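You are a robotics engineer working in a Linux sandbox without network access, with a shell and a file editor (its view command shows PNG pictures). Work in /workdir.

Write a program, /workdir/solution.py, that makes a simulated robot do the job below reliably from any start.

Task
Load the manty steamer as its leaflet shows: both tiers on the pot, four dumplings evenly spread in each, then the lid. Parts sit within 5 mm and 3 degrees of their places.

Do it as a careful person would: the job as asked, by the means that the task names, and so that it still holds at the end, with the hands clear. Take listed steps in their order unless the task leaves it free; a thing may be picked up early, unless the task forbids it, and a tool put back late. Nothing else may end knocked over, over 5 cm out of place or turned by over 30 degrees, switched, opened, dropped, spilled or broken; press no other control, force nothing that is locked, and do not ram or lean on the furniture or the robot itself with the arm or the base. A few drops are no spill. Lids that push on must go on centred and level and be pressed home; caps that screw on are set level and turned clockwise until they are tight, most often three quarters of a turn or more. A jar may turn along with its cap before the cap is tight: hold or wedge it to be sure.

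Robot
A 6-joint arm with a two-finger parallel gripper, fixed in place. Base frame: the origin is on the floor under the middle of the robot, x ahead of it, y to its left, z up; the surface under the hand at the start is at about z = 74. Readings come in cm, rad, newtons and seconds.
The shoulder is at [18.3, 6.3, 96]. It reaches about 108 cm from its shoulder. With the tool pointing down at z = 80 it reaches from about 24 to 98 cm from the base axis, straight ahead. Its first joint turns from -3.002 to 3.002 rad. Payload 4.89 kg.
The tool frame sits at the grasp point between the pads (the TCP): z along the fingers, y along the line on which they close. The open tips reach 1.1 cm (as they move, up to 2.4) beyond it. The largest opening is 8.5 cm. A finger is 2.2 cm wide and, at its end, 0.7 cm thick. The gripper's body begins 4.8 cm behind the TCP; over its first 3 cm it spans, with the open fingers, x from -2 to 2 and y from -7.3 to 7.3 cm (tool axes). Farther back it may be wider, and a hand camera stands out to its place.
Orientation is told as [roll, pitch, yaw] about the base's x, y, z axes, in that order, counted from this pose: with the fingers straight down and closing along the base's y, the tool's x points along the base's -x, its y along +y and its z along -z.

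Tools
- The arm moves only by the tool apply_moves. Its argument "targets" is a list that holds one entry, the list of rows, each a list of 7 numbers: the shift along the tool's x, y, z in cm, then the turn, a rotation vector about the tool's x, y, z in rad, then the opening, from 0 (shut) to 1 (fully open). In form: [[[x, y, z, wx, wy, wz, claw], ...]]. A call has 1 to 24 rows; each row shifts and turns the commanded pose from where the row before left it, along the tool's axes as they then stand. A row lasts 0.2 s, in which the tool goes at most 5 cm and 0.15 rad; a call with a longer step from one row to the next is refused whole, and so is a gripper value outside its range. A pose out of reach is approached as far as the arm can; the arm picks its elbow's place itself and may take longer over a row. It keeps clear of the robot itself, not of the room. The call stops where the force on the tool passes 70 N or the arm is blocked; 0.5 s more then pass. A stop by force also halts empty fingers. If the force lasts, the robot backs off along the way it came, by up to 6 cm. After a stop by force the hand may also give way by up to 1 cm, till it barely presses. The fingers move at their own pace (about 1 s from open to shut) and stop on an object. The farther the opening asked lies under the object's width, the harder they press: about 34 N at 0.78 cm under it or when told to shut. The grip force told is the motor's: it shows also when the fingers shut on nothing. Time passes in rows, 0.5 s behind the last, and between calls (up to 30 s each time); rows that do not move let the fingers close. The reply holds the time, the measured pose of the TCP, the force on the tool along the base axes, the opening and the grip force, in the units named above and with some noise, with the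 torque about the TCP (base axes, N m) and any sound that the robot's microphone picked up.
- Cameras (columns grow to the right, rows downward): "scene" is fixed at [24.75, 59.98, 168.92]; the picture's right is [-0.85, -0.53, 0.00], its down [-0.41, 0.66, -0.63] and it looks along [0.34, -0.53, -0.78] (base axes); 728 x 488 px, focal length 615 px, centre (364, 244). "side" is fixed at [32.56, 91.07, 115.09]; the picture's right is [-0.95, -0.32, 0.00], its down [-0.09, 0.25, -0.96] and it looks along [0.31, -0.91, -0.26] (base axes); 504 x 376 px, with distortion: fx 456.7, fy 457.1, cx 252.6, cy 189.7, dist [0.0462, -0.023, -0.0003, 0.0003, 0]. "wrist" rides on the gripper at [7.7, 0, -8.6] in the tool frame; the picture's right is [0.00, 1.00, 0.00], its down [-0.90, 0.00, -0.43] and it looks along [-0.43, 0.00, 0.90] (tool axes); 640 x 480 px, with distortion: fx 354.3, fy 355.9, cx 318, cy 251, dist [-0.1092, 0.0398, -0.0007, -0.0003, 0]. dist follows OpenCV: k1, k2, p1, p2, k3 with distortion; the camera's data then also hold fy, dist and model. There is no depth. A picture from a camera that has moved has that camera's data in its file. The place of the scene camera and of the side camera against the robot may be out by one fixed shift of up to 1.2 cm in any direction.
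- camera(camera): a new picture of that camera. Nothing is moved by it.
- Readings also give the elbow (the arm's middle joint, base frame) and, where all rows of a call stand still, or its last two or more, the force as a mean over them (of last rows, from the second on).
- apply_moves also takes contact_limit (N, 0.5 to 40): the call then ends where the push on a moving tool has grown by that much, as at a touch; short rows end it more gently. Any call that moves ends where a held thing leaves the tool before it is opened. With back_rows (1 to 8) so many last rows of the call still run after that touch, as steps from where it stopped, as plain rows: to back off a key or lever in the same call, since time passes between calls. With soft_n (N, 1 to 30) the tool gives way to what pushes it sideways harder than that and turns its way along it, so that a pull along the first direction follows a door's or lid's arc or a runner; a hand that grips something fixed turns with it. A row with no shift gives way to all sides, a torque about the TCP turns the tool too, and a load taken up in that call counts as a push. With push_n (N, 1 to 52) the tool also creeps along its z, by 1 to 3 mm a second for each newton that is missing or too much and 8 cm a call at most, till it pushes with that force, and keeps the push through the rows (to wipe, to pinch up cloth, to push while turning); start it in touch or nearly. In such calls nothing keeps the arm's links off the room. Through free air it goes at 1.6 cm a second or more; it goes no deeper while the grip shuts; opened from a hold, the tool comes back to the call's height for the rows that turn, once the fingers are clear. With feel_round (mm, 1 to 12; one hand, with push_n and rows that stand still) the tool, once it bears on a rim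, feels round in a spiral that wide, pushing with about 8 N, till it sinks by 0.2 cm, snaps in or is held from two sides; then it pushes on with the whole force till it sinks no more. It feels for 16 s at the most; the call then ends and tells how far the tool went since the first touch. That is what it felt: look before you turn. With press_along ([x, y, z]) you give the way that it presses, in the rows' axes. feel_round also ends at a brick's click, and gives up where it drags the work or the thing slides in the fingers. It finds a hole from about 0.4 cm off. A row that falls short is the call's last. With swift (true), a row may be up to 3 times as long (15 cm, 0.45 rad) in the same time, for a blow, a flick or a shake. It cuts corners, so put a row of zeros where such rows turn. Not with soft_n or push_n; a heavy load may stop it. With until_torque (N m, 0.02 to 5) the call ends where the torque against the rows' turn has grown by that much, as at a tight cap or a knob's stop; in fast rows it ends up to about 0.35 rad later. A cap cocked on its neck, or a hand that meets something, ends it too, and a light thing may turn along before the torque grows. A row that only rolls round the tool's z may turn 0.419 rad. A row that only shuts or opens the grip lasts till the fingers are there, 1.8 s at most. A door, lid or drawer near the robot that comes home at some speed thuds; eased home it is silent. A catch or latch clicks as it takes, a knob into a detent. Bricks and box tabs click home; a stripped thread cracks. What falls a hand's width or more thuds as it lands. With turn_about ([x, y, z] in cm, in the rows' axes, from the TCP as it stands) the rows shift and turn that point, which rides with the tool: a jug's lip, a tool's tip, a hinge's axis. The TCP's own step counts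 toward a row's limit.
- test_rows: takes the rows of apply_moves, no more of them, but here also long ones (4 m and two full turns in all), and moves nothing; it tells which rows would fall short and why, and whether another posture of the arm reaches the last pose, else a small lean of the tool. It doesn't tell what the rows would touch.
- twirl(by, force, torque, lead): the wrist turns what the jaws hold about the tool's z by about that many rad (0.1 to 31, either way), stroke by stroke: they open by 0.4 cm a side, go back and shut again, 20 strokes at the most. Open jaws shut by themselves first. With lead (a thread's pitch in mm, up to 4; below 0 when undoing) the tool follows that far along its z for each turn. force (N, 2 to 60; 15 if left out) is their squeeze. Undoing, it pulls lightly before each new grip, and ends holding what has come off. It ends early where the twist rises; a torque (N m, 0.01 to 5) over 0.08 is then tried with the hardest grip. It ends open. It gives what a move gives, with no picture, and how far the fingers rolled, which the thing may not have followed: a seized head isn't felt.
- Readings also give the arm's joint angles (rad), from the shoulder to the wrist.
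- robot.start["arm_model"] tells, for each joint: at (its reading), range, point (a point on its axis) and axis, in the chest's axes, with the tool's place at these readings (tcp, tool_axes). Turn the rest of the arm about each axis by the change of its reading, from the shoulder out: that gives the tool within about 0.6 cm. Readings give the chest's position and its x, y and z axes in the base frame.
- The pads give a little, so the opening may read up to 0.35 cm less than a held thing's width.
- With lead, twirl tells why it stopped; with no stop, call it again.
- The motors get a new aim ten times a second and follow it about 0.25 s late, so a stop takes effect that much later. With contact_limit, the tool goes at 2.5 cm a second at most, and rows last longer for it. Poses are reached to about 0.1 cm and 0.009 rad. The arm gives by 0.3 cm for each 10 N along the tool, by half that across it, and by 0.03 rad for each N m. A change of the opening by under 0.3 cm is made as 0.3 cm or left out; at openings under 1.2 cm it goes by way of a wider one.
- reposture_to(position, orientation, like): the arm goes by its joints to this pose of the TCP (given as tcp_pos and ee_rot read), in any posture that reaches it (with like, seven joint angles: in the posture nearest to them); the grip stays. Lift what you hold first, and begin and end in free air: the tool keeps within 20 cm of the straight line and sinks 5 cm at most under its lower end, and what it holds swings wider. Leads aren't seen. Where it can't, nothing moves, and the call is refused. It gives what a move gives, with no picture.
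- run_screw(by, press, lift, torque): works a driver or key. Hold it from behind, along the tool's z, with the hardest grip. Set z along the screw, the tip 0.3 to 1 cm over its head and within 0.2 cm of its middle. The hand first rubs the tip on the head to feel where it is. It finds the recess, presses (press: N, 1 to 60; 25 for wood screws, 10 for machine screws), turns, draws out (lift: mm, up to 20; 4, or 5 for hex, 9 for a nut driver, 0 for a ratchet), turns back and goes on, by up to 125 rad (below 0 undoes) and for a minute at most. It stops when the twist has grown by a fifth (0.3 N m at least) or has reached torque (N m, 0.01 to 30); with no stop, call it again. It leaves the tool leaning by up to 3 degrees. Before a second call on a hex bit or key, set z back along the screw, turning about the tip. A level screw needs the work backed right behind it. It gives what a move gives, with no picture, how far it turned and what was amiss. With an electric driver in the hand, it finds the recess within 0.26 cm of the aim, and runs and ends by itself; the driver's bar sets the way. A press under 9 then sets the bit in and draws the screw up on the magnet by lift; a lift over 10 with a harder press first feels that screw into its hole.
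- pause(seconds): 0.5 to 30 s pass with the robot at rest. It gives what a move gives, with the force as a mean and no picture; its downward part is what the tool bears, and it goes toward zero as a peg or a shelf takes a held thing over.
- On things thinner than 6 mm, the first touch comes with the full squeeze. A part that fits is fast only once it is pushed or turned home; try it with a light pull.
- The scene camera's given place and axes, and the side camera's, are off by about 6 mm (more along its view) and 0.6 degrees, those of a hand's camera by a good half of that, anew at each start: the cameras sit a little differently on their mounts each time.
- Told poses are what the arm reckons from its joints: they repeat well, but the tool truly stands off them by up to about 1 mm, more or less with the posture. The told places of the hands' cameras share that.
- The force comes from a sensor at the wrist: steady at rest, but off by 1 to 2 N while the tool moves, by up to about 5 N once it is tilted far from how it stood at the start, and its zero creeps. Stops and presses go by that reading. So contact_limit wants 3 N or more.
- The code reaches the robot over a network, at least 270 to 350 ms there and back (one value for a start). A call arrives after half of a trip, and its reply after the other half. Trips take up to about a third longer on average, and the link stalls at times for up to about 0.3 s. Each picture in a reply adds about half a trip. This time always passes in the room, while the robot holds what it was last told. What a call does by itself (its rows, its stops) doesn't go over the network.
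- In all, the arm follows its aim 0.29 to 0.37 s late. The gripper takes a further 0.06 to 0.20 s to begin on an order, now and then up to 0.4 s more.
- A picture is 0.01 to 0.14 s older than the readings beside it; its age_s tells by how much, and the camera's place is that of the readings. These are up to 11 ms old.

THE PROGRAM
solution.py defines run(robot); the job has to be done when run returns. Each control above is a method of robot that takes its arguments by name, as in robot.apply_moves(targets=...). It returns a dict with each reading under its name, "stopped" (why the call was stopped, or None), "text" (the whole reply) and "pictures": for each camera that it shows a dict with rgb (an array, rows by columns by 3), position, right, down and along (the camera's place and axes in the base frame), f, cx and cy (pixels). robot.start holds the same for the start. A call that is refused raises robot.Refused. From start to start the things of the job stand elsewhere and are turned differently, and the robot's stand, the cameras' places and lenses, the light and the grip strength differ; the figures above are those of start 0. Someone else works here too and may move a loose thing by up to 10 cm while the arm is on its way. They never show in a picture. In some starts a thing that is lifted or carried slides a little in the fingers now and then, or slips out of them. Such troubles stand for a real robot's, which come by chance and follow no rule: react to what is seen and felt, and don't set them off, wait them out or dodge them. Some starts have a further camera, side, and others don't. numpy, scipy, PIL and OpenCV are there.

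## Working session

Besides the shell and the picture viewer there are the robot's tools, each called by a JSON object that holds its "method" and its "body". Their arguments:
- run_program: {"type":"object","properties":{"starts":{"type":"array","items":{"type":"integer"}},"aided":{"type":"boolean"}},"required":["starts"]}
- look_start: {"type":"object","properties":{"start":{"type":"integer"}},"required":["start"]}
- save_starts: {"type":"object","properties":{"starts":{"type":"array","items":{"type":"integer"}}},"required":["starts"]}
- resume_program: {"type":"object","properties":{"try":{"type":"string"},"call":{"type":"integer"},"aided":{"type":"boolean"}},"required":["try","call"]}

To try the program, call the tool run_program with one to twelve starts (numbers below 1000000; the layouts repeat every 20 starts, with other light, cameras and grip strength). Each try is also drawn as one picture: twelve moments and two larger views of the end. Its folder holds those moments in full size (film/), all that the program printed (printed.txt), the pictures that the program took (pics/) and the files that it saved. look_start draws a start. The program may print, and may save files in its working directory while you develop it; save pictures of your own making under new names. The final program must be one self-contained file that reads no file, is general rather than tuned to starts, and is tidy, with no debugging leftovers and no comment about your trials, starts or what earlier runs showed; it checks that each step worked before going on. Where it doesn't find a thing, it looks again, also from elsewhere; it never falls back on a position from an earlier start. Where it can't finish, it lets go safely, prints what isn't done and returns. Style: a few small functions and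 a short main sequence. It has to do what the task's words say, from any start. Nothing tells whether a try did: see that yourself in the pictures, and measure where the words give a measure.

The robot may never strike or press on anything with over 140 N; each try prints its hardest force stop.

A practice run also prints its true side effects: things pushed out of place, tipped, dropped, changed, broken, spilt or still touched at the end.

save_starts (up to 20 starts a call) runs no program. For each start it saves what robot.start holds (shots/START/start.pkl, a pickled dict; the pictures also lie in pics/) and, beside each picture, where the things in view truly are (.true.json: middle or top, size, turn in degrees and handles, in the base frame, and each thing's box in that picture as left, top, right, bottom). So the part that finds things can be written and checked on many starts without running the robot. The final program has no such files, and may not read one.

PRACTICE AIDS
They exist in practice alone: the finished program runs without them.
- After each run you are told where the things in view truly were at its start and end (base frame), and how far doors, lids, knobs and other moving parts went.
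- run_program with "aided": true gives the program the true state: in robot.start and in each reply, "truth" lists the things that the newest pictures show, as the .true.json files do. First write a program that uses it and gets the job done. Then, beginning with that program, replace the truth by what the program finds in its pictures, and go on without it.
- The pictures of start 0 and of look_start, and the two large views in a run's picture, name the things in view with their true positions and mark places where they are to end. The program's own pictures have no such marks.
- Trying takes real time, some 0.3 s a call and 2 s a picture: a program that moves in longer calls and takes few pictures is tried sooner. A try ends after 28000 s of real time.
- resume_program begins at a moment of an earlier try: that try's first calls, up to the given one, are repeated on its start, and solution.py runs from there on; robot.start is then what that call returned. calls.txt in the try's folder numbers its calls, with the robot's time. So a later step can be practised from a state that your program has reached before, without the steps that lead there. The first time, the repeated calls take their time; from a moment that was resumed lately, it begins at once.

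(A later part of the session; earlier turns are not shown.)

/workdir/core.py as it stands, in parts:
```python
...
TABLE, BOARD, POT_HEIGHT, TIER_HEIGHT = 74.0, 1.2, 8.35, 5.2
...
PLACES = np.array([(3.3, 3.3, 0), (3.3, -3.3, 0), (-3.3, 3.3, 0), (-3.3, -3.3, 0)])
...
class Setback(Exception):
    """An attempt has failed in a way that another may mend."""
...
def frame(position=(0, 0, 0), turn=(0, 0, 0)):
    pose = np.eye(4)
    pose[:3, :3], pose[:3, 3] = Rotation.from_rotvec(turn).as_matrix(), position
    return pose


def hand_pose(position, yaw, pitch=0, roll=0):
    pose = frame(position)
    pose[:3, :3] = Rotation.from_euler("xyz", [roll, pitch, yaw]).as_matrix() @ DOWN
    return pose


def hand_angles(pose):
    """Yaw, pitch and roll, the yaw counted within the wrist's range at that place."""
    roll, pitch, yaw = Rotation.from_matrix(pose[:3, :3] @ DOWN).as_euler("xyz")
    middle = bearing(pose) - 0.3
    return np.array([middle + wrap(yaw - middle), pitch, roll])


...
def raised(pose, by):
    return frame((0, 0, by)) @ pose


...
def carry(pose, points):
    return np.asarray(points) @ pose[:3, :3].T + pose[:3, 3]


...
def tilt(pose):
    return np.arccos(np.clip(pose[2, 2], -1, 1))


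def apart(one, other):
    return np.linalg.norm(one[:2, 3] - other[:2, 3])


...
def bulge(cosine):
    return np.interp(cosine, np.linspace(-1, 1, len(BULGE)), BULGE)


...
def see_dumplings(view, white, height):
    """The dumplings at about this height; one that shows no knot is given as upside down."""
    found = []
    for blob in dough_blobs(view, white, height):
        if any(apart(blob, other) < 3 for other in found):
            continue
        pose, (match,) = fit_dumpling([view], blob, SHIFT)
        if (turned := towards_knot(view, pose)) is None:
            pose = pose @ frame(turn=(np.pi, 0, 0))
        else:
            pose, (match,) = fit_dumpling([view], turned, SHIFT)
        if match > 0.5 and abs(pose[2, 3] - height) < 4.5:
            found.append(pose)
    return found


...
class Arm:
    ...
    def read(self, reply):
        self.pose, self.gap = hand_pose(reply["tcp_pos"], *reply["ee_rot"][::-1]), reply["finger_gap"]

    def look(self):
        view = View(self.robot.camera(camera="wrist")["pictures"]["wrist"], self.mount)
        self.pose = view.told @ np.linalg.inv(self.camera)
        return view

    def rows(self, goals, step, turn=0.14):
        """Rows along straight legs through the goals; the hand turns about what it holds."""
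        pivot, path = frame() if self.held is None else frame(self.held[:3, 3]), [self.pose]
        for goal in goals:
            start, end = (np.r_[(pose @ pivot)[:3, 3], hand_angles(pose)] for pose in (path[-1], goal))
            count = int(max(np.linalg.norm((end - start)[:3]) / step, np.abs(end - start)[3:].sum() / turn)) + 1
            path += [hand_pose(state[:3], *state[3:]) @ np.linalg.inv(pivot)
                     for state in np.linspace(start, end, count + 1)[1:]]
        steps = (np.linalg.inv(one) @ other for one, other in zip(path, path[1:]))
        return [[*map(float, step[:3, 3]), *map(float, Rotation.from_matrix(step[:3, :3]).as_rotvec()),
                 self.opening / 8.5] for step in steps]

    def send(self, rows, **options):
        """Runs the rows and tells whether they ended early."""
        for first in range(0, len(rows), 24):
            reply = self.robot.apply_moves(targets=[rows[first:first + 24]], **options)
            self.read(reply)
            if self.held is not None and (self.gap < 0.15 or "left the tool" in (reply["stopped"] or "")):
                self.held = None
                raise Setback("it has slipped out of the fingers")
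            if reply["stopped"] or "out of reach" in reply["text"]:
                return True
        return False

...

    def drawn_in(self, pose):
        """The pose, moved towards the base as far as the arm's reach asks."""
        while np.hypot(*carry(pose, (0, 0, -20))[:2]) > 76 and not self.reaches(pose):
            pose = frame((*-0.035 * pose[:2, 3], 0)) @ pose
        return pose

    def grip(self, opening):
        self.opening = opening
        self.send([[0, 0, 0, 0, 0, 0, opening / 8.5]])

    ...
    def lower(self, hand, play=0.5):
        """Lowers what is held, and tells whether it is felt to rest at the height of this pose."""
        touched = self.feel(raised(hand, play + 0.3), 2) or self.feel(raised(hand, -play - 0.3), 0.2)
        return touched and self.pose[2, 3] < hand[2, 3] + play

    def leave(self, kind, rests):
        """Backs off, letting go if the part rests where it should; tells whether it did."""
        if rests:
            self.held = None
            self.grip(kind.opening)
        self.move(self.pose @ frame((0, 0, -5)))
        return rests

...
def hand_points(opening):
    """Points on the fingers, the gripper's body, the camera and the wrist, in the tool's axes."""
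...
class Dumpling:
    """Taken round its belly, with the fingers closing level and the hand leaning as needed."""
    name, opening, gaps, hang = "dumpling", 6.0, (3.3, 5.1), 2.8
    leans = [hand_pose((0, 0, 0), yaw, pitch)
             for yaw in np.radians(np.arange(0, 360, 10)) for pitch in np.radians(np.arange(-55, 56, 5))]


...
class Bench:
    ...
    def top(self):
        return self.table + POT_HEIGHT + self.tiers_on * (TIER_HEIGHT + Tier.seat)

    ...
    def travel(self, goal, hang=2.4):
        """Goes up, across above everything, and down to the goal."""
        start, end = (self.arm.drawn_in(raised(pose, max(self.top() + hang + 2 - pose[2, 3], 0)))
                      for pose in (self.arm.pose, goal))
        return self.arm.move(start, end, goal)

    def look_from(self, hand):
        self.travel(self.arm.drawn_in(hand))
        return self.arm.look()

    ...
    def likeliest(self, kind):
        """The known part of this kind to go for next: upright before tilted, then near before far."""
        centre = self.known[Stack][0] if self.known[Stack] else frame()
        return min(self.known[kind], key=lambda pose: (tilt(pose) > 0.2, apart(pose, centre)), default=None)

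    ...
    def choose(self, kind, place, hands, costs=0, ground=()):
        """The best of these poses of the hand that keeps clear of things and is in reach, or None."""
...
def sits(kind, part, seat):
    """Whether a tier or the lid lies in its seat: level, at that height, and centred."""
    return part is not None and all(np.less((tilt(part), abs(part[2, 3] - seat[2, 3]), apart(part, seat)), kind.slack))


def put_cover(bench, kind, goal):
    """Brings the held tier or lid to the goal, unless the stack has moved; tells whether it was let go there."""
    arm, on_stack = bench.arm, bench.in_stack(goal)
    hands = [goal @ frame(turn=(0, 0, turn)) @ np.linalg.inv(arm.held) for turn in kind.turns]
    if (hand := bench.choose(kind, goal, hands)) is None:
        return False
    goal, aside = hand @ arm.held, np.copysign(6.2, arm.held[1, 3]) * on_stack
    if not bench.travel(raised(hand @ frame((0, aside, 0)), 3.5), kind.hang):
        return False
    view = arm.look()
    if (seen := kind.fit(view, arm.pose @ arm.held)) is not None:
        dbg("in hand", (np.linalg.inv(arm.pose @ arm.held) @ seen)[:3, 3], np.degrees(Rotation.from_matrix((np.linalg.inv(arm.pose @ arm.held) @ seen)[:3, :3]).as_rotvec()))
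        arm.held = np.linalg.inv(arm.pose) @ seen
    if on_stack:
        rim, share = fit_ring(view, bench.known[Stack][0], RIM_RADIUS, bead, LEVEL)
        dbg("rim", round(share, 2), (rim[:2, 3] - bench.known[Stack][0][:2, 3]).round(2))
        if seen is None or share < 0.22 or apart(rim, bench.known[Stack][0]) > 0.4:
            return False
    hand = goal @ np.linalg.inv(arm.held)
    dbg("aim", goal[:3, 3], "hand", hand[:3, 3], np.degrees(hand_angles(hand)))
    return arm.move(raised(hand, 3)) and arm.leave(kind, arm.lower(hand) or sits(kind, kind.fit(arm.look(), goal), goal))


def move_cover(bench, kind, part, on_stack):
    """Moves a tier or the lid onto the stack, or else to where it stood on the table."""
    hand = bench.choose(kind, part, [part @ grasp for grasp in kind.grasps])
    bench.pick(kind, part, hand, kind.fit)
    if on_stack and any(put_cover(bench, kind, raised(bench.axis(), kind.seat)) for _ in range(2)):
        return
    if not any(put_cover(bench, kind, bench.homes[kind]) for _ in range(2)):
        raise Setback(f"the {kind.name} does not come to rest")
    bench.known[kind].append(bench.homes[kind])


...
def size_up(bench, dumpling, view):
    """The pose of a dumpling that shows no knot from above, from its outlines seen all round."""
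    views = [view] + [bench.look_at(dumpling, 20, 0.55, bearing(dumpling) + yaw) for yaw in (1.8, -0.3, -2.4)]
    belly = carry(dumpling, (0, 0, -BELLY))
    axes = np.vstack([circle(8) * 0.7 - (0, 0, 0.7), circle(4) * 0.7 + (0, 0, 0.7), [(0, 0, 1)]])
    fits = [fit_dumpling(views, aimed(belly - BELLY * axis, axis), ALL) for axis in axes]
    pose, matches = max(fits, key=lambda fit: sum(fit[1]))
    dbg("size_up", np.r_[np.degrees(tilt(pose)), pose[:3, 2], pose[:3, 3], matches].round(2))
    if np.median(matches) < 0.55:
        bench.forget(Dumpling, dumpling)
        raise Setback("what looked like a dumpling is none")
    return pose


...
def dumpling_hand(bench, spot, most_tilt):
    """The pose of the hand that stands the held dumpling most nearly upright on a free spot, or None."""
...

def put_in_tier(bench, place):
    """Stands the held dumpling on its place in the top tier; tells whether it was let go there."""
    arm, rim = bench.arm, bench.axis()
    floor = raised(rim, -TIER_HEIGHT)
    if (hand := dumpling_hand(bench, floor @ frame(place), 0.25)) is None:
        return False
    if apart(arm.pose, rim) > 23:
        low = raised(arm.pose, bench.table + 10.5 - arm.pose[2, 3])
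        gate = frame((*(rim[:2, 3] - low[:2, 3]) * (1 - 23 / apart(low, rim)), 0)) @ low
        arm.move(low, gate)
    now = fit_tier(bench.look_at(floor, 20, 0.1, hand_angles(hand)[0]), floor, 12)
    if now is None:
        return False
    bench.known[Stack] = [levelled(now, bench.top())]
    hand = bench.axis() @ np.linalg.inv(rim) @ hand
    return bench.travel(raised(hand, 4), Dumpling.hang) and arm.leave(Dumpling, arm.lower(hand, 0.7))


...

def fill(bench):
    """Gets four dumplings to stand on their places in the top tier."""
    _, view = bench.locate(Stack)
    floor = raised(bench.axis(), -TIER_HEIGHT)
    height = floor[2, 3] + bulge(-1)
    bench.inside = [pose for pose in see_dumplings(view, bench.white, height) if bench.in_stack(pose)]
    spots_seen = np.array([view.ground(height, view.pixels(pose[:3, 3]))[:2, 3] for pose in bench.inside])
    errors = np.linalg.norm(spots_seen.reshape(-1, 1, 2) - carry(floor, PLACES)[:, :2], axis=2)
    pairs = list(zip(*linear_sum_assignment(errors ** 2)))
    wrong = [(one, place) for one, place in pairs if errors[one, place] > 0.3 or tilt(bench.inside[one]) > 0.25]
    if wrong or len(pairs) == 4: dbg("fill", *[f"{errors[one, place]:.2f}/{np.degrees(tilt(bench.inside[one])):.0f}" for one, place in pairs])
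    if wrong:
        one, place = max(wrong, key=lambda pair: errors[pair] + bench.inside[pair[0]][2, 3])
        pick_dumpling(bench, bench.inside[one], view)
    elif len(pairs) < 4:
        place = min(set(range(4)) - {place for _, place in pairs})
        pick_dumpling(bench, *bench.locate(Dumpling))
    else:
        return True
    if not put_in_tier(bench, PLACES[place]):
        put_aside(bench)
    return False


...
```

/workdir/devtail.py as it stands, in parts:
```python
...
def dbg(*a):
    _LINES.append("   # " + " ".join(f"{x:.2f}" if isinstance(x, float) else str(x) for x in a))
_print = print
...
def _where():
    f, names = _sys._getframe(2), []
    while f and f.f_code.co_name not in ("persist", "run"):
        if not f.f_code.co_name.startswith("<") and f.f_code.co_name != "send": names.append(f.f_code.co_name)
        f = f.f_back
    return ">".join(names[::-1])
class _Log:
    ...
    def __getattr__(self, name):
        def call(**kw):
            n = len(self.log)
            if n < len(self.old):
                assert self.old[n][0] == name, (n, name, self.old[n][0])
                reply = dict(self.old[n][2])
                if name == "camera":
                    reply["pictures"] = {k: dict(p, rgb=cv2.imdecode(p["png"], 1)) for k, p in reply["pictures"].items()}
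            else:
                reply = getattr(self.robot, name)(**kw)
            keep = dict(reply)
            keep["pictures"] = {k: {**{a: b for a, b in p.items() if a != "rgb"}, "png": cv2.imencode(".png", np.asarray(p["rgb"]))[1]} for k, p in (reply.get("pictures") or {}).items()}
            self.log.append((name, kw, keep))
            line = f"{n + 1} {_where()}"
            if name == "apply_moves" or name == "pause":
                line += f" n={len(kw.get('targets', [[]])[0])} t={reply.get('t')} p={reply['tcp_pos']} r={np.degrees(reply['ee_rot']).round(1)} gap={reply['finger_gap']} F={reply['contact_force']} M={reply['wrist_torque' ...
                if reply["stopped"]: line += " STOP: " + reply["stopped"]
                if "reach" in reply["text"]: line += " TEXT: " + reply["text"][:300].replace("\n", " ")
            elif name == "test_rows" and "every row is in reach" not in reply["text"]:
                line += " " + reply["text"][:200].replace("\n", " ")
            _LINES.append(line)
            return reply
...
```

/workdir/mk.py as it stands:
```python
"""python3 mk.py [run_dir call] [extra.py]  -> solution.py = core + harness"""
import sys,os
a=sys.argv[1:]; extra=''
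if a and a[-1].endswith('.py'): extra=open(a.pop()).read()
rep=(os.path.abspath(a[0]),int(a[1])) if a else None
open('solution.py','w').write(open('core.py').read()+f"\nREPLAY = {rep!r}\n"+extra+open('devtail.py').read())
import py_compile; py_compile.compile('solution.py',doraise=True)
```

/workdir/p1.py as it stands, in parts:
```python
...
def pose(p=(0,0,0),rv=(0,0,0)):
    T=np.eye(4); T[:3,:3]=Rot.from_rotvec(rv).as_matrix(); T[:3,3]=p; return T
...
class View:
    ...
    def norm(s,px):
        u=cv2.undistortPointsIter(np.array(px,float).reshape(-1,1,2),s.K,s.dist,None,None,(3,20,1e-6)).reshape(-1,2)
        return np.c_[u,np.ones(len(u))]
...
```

```bash
cd /workdir && cp core.py core_v1.py && python3 - <<'EOF'
s=open('core.py').read()
def rep(a,b):
    global s
    assert s.count(a)==1,(s.count(a),a)
    s=s.replace(a,b)
def between(a,b,new):
    global s
    i=s.index(a); j=s.index(b,i); s=s[:i]+new+s[j:]
between("    def rows(self, goals","    def send(self",'''    def path(self, goals, step, turn=0.14):
        """Poses along straight legs through the goals; the hand turns about what it holds."""
        pivot, path = frame() if self.held is None else frame(self.held[:3, 3]), [self.pose]
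        for goal in goals:
            start, end = (np.r_[(pose @ pivot)[:3, 3], hand_angles(pose)] for pose in (path[-1], goal))
            count = int(max(np.linalg.norm((end - start)[:3]) / step, np.abs(end - start)[3:].sum() / turn) + 0.99)
            path += [hand_pose(state[:3], *state[3:]) @ np.linalg.inv(pivot)
                     for state in np.linspace(start, end, max(count, 1) + 1)[1:]]
        return path

    def rows(self, path):
        steps = (np.linalg.inv(one) @ other for one, other in zip(path, path[1:]))
        return [[*map(float, step[:3, 3]), *map(float, Rotation.from_matrix(step[:3, :3]).as_rotvec()),
                 self.opening / 8.5] for step in steps]

''')
between("    def send(self","    def drawn_in(self",'''    def send(self, path, **options):
        """Follows the path and tells whether the hand was stopped."""
        rows = self.rows(path)
        for first in range(0, len(rows), 24):
            reply = self.robot.apply_moves(targets=[rows[first:first + 24]], **options)
            self.read(reply)
            if self.held is not None and (self.gap < 0.15 or "left the tool" in (reply["stopped"] or "")):
                self.held = None
                raise Setback("it has slipped out of the fingers")
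            if reply["stopped"] or "out of reach" in reply["text"]:
                return True
        return False

    def move(self, *goals):
        """Goes through the goals and tells whether the hand has arrived."""
        self.send(self.path(goals + goals[-1:], 4.5 if self.held is None else 3.6))
        return np.linalg.norm(self.pose[:3, 3] - goals[-1][:3, 3]) < 0.6

    def feel(self, goal, step):
        """Creeps to the goal and tells whether something was touched on the way."""
        return self.send(self.path([goal], step), contact_limit=4.5)

    def reaches(self, *goals):
        rows = self.rows(self.path(goals, 20, 0.6))
        return "every row is in reach" in self.robot.test_rows(targets=[rows])["text"]

''')
rep('''        self.send([[0, 0, 0, 0, 0, 0, opening / 8.5]])''','''        self.send([self.pose] * 2)''')
rep('''    def look_from(self, hand):''','''    def bring(self, goal):
        """Carries a dumpling to just above the goal, as low as the stack and the things on the table allow."""
        line = self.arm.path([goal], 3.5, 0.4)
        points = np.array([carry(hand, hand_points(Dumpling.opening)) for hand in line])
        near = np.linalg.norm(points[..., :2] - self.known[Stack][0][:2, 3], axis=2) < 17
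        lifts = (np.where(near, self.top() + 2.5, self.table + 7) - points[..., 2]).max(1)
        return self.arm.move(*map(raised, line, lifts), raised(goal, min(lifts[-1], TIER_HEIGHT + 0.3)))

    def look_from(self, hand):''')
between("def put_in_tier(","def fill(",'''def put_dumpling(bench, spot, most_tilt, play):
    """Stands the held dumpling on a free spot; tells whether it was let go there."""
    hand = dumpling_hand(bench, spot, most_tilt)
    return hand is not None and bench.bring(hand) and bench.arm.leave(Dumpling, bench.arm.lower(hand, play))


def put_aside(bench):
    """Stands the held dumpling as upright as may be where one was taken before."""
    middle = frame(np.mean([pose[:3, 3] for pose in bench.spare + bench.known[Dumpling]], axis=0))
    for spot in sorted(bench.spare, key=lambda pose: apart(pose, middle)):
        if put_dumpling(bench, spot, np.pi, 1.5):
            bench.known[Dumpling].append(raised(spot, bulge(-1)))
            return
    raise Setback("there is no spot to put the dumpling down")


''')
rep("    if not put_in_tier(bench, PLACES[place]):","    if not put_dumpling(bench, floor @ frame(PLACES[place]), 0.25, 0.7):")
rep('''    name, opening, gaps, hang = "dumpling", 6.0, (3.3, 5.1), 2.8''','''    name, opening, gaps = "dumpling", 6.0, (3.3, 5.1)''')
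between("def put_cover(","def move_cover(",'''def put_cover(bench, kind, goal):
    """Brings the held tier or lid to the goal; tells whether it was seen to rest there and let go."""
    arm = bench.arm
    hands = [goal @ frame(turn=(0, 0, turn)) @ np.linalg.inv(arm.held) for turn in kind.turns]
    if (hand := bench.choose(kind, goal, hands)) is None or not bench.travel(raised(hand, 3), kind.hang):
        return False
    goal = hand @ arm.held
    if (seen := kind.fit(arm.look(), arm.pose @ arm.held)) is not None:
        dbg("in hand", (np.linalg.inv(arm.pose @ arm.held) @ seen)[:3, 3], np.degrees(Rotation.from_matrix((np.linalg.inv(arm.pose @ arm.held) @ seen)[:3, :3]).as_rotvec()))
        arm.held = np.linalg.inv(arm.pose) @ seen
    else: dbg("in hand NONE")
    hand = goal @ np.linalg.inv(arm.held)
    felt = arm.move(raised(hand, 2)) and arm.lower(hand)
    seen = kind.fit(arm.look(), goal)
    dbg("rest", felt, "NONE" if seen is None else np.r_[np.degrees(tilt(seen)), seen[:3, 3] - goal[:3, 3]])
    return arm.leave(kind, felt if seen is None else sits(kind, seen, goal))


''')
rep("    return part is not None and all(np.less(","    return all(np.less(")
rep('''        """The known part of this kind to go for next: upright before tilted, then near before far."""''','''        """The known part of this kind to go for next: the nearest to the stack, overturned ones late."""''')
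rep("key=lambda pose: (tilt(pose) > 0.2, apart(pose, centre))","key=lambda pose: apart(pose, centre) + 20 * (tilt(pose) > np.pi / 2)")
rep("if match > 0.5 and abs","if match > 0.6 and abs")
rep("np.median(matches) < 0.55","np.median(matches) < 0.66")
open('core.py','w').write(s)

d=open('devtail.py').read()
d=d.replace('''            else:
                reply = getattr(self.robot, name)(**kw)
''','''            elif name == "apply_moves" and "inject" in globals():
                reply = inject(self.robot, _where(), kw)
            else:
                reply = getattr(self.robot, name)(**kw)
''').replace('f.f_code.co_name != "send"','f.f_code.co_name not in ("send", "look_from", "travel", "move", "feel", "call")')
d=d.replace("""line += " TEXT: " + reply["text"][:300].replace("\\n", " ")""","""line += " OUT OF REACH\"""").replace('line += " STOP: " + reply["stopped"]','line += " STOP: " + reply["stopped"][11:50]').replace('reply["text"][:200]','reply["text"][:90]')
open('devtail.py','w').write(d)
open('inj_d.py','w').write('''
_rng = None
P_DUMPLING, P_COVER, MOST = 0.45, 0.0, 5
_count = 0
def inject(robot, where, kw):
    """drops what is carried at a random row"""
    global _rng, _count
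    if _rng is None: _rng = np.random.default_rng(int(abs(sum(robot.start["tcp_pos"])) * 100 + np.asarray(robot.start["pictures"]["wrist"]["rgb"]).sum()) + SEED)
    rows = kw["targets"][0]
    p = P_DUMPLING if where.endswith("bring") else P_COVER if where.endswith("put_cover") and len(rows) > 6 else 0
    if rows[0][6] == 0 and _count < MOST and _rng.random() < p:
        _count += 1
        k = int(_rng.integers(2, len(rows) + 1))
        new = rows[:k] + [r[:6] + [0.85] for r in (rows[k:k + 3] + [[0.] * 7] * 3)[:3]]
        reply = robot.apply_moves(targets=[new[:24]])
        _print("   dropped in", where, "row", k, "of", len(rows), "near", reply["tcp_pos"])
        robot.apply_moves(targets=[[[0, 0, -2.5, 0, 0, 0, 0.85]] * 2])
        return robot.apply_moves(targets=[[[0.] * 7]])
    return robot.apply_moves(**kw)
SEED = 0
''')
EOF
python3 mk.py inj_d.py
```

```text
(no output)
```

{"method": "run_program", "body": {"starts": [36,37,38,39]}}

```text
start 36: the program ran to its end; ended at 583 s after 320 calls; force stops 0; side effects: none; picture: runs/016_start36/film.png
truly, at the start (base frame, cm): steamer pot middle [56.8, -20.0, 78.2], turned -90.0 degrees; steamer tier middle [47.2, 7.5, 76.8], turned -89.0 degrees; frozen dumpling middle [53.6, -36.4, 76.9], turned 178.0 degrees; frozen dumpling middle [50.5, -43.6, 76.9], turned 2.0 degrees; frozen dumpling middle [51.9, -56.5, 76.9], turned 2.0 degrees; frozen dumpling middle [52.2, -62.9, 76.9], turned 100.0 degrees; steamer tier middle [69.8, 8.3, 76.8], turned -91.0 degrees; frozen dumpling middle [36.6, -33.4, 76.3], turned 160.0 degrees; frozen dumpling middle [41.8, -44.8, 76.9], turned -35.0 degrees; frozen dumpling middle [41.8, -52.2, 76.9], turned 12.0 degrees; frozen dumpling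 middle [36.2, -61.8, 76.3], turned -121.0 degrees; steamer lid middle [68.9, -44.6, 76.9], turned -94.0 degrees
truly, at the end (base frame, cm): steamer pot middle [56.8, -20.0, 78.2], turned -90.0 degrees; steamer tier middle [57.0, -20.1, 84.3], turned -89.0 degrees; frozen dumpling middle [60.3, -23.3, 83.6], turned 106.0 degrees; frozen dumpling middle [53.6, -23.4, 83.6], turned 92.0 degrees; frozen dumpling middle [60.3, -23.3, 88.2], turned 22.0 degrees; frozen dumpling middle [53.7, -23.4, 88.2], turned -150.0 degrees; steamer tier middle [57.0, -20.1, 88.9], turned -89.0 degrees; frozen dumpling middle [60.3, -16.6, 88.2], turned 67.0 degrees; frozen dumpling middle [60.2, -16.7, 83.6], turned 75.0 degrees; frozen dumpling middle [53.6, -16.8, 83.6], turned 41.0 degrees; frozen dumpling middle [53.7, -16.8, 88.2], turned -176.0 degrees; steamer lid middle [57.0, -20.0, 93.6], turned -63.0 degrees
truly, parts that move: pink bun box left front ear turns from 90 (shut) to 0 (open) degrees: -0 at the start, -0 to -0 on the way, -0 at the end; pink bun box right front ear turns from 90 (shut) to 0 (open) degrees: -0 at the start, -0 to -0 on the way, -0 at the end; light switch rocker turns from -7 (shut) to 7 (open) degrees: 7 at the start, 7 to 7 on the way, 7 at the end; pink bun box left inner wall turns from 90 (shut) to 0 (open) degrees: 0 at the start, 0 to 0 on the way, 0 at the end; pink bun box left wall top turns from 90 (shut) to 0 (open) degrees: 0 at the start, 0 to 0 on the way, 0 at the end
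   dropped in fill>put_dumpling>bring row 19 of 24 near [60.05, -23.19, 91.53]
[56] Trying again: it has slipped out of the fingers.
   dropped in fill>put_dumpling>bring row 6 of 9 near [59.99, -23.2, 89.68]
[66] Trying again: it has slipped out of the fingers.
   dropped in fill>put_dumpling>bring row 4 of 6 near [60.17, -23.34, 89.8]
[76] Trying again: it has slipped out of the fingers.
   dropped in fill>put_dumpling>bring row 5 of 6 near [60.22, -23.36, 90.19]
[87] Trying again: it has slipped out of the fingers.
   dropped in fill>put_dumpling>bring row 6 of 7 near [60.19, -23.23, 89.72]
[97] Trying again: it has slipped out of the fingers.
[209] Trying again: the dumpling is no longer where it was.

start 37: the program ran to its end; ended at 754 s after 448 calls; force stops 0; side effects: none; picture: runs/016_start37/film.png
truly, at the start (base frame, cm): steamer pot middle [63.0, -29.4, 78.2], turned -91.0 degrees; steamer tier middle [47.2, -2.3, 76.8], turned -88.0 degrees; frozen dumpling middle [48.9, -47.0, 76.9], turned 91.0 degrees; frozen dumpling middle [49.1, -54.4, 76.9], turned 138.0 degrees; frozen dumpling middle [49.7, -62.8, 76.9], turned -91.0 degrees; frozen dumpling middle [51.2, -71.6, 76.9], turned -176.0 degrees; steamer tier middle [68.0, -2.5, 76.8], turned -90.0 degrees; frozen dumpling middle [41.1, -47.2, 76.9], turned -81.0 degrees; frozen dumpling middle [41.3, -54.6, 76.9], turned -34.0 degrees; frozen dumpling middle [41.4, -62.0, 76.9], turned 13.0 degrees; frozen dumpling middle [41.6, -69.4, 76.9], turned 60.0 degrees; steamer lid middle [71.2, -58.6, 76.9], turned -118.0 degrees; steamer leaflet middle [87.7, 3.8, 88.3], turned -91.0 degrees
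truly, at the end (base frame, cm): steamer pot middle [63.0, -29.4, 78.2], turned -91.0 degrees; steamer tier middle [63.1, -29.6, 88.9], turned -91.0 degrees; frozen dumpling middle [59.7, -26.2, 83.6], turned 173.0 degrees; frozen dumpling middle [66.3, -26.3, 83.6], turned -142.0 degrees; frozen dumpling middle [66.1, -32.9, 88.2], turned -165.0 degrees; frozen dumpling middle [66.3, -26.4, 88.2], turned 30.0 degrees; steamer tier middle [63.0, -29.6, 84.3], turned -91.0 degrees; frozen dumpling middle [66.2, -32.9, 83.6], turned -61.0 degrees; frozen dumpling middle [59.7, -32.8, 83.6], turned -76.0 degrees; frozen dumpling middle [59.6, -32.9, 88.2], turned 89.0 degrees; frozen dumpling middle [59.6, -26.2, 88.2], turned 87.0 degrees; steamer lid middle [63.0, -29.5, 93.6], turned -91.0 degrees
truly, parts that move: light switch rocker turns from -7 (shut) to 7 (open) degrees: 7 at the start, 7 to 7 on the way, 7 at the end; pink bun box left inner wall turns from 90 (shut) to 0 (open) degrees: 0 at the start, 0 to 0 on the way, 0 at the end; pink bun box left wall top turns from 90 (shut) to 0 (open) degrees: 0 at the start, 0 to 0 on the way, 0 at the end; pink bun box left front ear turns from 90 (shut) to 0 (open) degrees: -0 at the start, -0 to -0 on the way, -0 at the end; pink bun box front wall turns from 90 (shut) to 0 (open) degrees: 0 at the start, 0 to 0 on the way, 0 at the end; pink bun box right back ear turns from 90 (shut) to 0 (open) degrees: 0 at the start, 0 to 0 on the way, 0 at the end
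[111] Trying again: it has slipped out of the fingers.
   dropped in fill>put_dumpling>bring row 11 of 16 near [59.72, -32.86, 91.6]
[127] Trying again: it has slipped out of the fingers.
   dropped in fill>put_dumpling>bring row 3 of 24 near [52.48, -65.17, 83.13]
[143] Trying again: it has slipped out of the fingers.
[232] Trying again: the dumpling is no longer where it was.
   dropped in fill>put_dumpling>bring row 8 of 18 near [52.33, -40.1, 96.23]
[252] Trying again: it has slipped out of the fingers.
[268] Trying again: it has slipped out of the fingers.
   dropped in fill>put_dumpling>bring row 7 of 20 near [55.21, -49.29, 93.31]
[290] Trying again: it has slipped out of the fingers.
   dropped in fill>put_dumpling>bring row 11 of 16 near [66.24, -26.34, 96.14]
[326] Trying again: it has slipped out of the fingers.

start 38: the program ran to its end; ended at 562 s after 290 calls; force stops 0; side effects: none; picture: runs/016_start38/film.png
truly, at the start (base frame, cm): steamer pot middle [58.3, -8.3, 78.2], turned -92.0 degrees; steamer tier middle [45.1, 18.1, 76.8], turned -90.0 degrees; frozen dumpling middle [52.6, -26.3, 76.9], turned 150.0 degrees; frozen dumpling middle [43.2, -35.1, 76.9], turned 125.0 degrees; frozen dumpling middle [49.6, -42.2, 76.9], turned -176.0 degrees; frozen dumpling middle [44.8, -52.3, 76.9], turned -98.0 degrees; steamer tier middle [69.2, 19.8, 76.8], turned -95.0 degrees; frozen dumpling middle [38.7, -21.7, 76.2], turned -128.0 degrees; frozen dumpling middle [40.3, -43.3, 76.9], turned -167.0 degrees; frozen dumpling middle [52.7, -49.4, 76.9], turned -107.0 degrees; frozen dumpling middle [35.9, -52.7, 76.2], turned 105.0 degrees; steamer lid middle [71.0, -37.3, 76.9], turned -137.0 degrees; steamer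 leaflet middle [89.8, 20.5, 88.3], turned -90.0 degrees
truly, at the end (base frame, cm): steamer pot middle [58.3, -8.3, 78.2], turned -92.0 degrees; steamer tier middle [58.3, -8.5, 84.3], turned -92.0 degrees; frozen dumpling middle [61.5, -11.9, 83.6], turned -112.0 degrees; frozen dumpling middle [55.2, -5.1, 83.6], turned 136.0 degrees; frozen dumpling middle [61.8, -5.4, 83.6], turned -69.0 degrees; frozen dumpling middle [61.8, -5.6, 88.2], turned 10.0 degrees; steamer tier middle [58.3, -8.7, 88.9], turned -95.0 degrees; frozen dumpling middle [55.5, -4.9, 88.2], turned -107.0 degrees; frozen dumpling middle [61.5, -12.1, 88.2], turned -109.0 degrees; frozen dumpling middle [54.8, -11.8, 83.6], turned -37.0 degrees; frozen dumpling middle [55.0, -11.6, 88.2], turned 143.0 degrees; steamer lid middle [58.4, -8.6, 93.6], turned -141.0 degrees
truly, parts that move: pink bun box right front ear turns from 90 (shut) to 0 (open) degrees: -0 at the start, -0 to -0 on the way, -0 at the end; pink bun box right outer wall turns from 90 (shut) to 0 (open) degrees: 0 at the start, 0 to 0 on the way, 0 at the end; pink bun box front wall turns from 90 (shut) to 0 (open) degrees: 0 at the start, 0 to 0 on the way, 0 at the end; light switch rocker turns from -7 (shut) to 7 (open) degrees: 7 at the start, 7 to 7 on the way, 7 at the end
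   dropped in fill>put_dumpling>bring row 3 of 4 near [61.58, -5.02, 89.59]
[70] Trying again: it has slipped out of the fingers.
   dropped in fill>put_dumpling>bring row 6 of 11 near [54.86, -11.58, 91.72]
[95] Trying again: it has slipped out of the fingers.
   dropped in fill>put_dumpling>bring row 10 of 13 near [61.53, -11.77, 89.71]
[127] Trying again: it has slipped out of the fingers.
   dropped in fill>put_dumpling>bring row 7 of 24 near [45.69, -31.77, 83.22]
[217] Trying again: it has slipped out of the fingers.

start 39: the program ran to its end; ended at 779 s after 404 calls; force stops 0; side effects: none; picture: runs/016_start39/film.png
truly, at the start (base frame, cm): steamer pot middle [66.6, -25.8, 78.2], turned 100.0 degrees; steamer tier middle [47.0, 2.5, 76.8], turned -90.0 degrees; frozen dumpling middle [49.6, -38.8, 76.9], turned -133.0 degrees; frozen dumpling middle [48.0, -49.3, 76.9], turned -16.0 degrees; frozen dumpling middle [49.6, -57.2, 76.9], turned -176.0 degrees; frozen dumpling middle [52.3, -68.2, 76.9], turned -19.0 degrees; steamer tier middle [68.0, 2.5, 76.8], turned -90.0 degrees; frozen dumpling middle [36.3, -42.4, 76.3], turned -71.0 degrees; frozen dumpling middle [38.4, -50.9, 76.9], turned 64.0 degrees; frozen dumpling middle [40.4, -59.4, 76.9], turned -77.0 degrees; frozen dumpling middle [36.5, -68.4, 76.3], turned -101.0 degrees; steamer lid middle [67.9, -54.6, 76.9], turned -168.0 degrees; dumpling board middle [45.7, -53.5, 74.6], turned -90.0 degrees
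truly, at the end (base frame, cm): steamer pot middle [66.6, -25.8, 78.2], turned 100.0 degrees; steamer tier middle [66.8, -26.0, 88.9], turned -80.0 degrees; frozen dumpling middle [70.5, -28.6, 83.6], turned -111.0 degrees; frozen dumpling middle [62.9, -23.4, 88.2], turned 56.0 degrees; frozen dumpling middle [64.0, -29.7, 83.6], turned -55.0 degrees; frozen dumpling middle [62.9, -23.3, 83.6], turned 10.0 degrees; steamer tier middle [66.8, -26.0, 84.3], turned -80.0 degrees; frozen dumpling middle [70.7, -28.7, 88.2], turned -100.0 degrees; frozen dumpling middle [64.0, -29.9, 88.2], turned 167.0 degrees; frozen dumpling middle [69.3, -22.2, 83.6], turned -128.0 degrees; frozen dumpling middle [69.3, -22.2, 88.2], turned -119.0 degrees; steamer lid middle [66.8, -26.1, 93.6], turned -158.0 degrees; bun box leaflet middle [96.4, -41.0, 88.3], turned -90.0 degrees
truly, parts that move: pink bun box right front ear turns from 90 (shut) to 0 (open) degrees: -0 at the start, -0 to -0 on the way, -0 at the end; light switch rocker turns from -7 (shut) to 7 (open) degrees: 7 at the start, 7 to 7 on the way, 7 at the end
   dropped in fill>put_dumpling>bring row 13 of 14 near [70.46, -28.55, 89.66]
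[54] Trying again: it has slipped out of the fingers.
   dropped in fill>put_dumpling>bring row 15 of 21 near [63.2, -31.06, 91.46]
[80] Trying again: it has slipped out of the fingers.
[182] Trying again: the dumpling is no longer where it was.
   dropped in fill>put_dumpling>bring row 15 of 17 near [63.97, -29.78, 94.3]
[199] Trying again: it has slipped out of the fingers.
   dropped in fill>put_dumpling>bring row 3 of 6 near [64.0, -29.86, 94.32]
[209] Trying again: it has slipped out of the fingers.
   dropped in fill>put_dumpling>bring row 4 of 15 near [63.42, -30.46, 96.38]
[240] Trying again: it has slipped out of the fingers.
```

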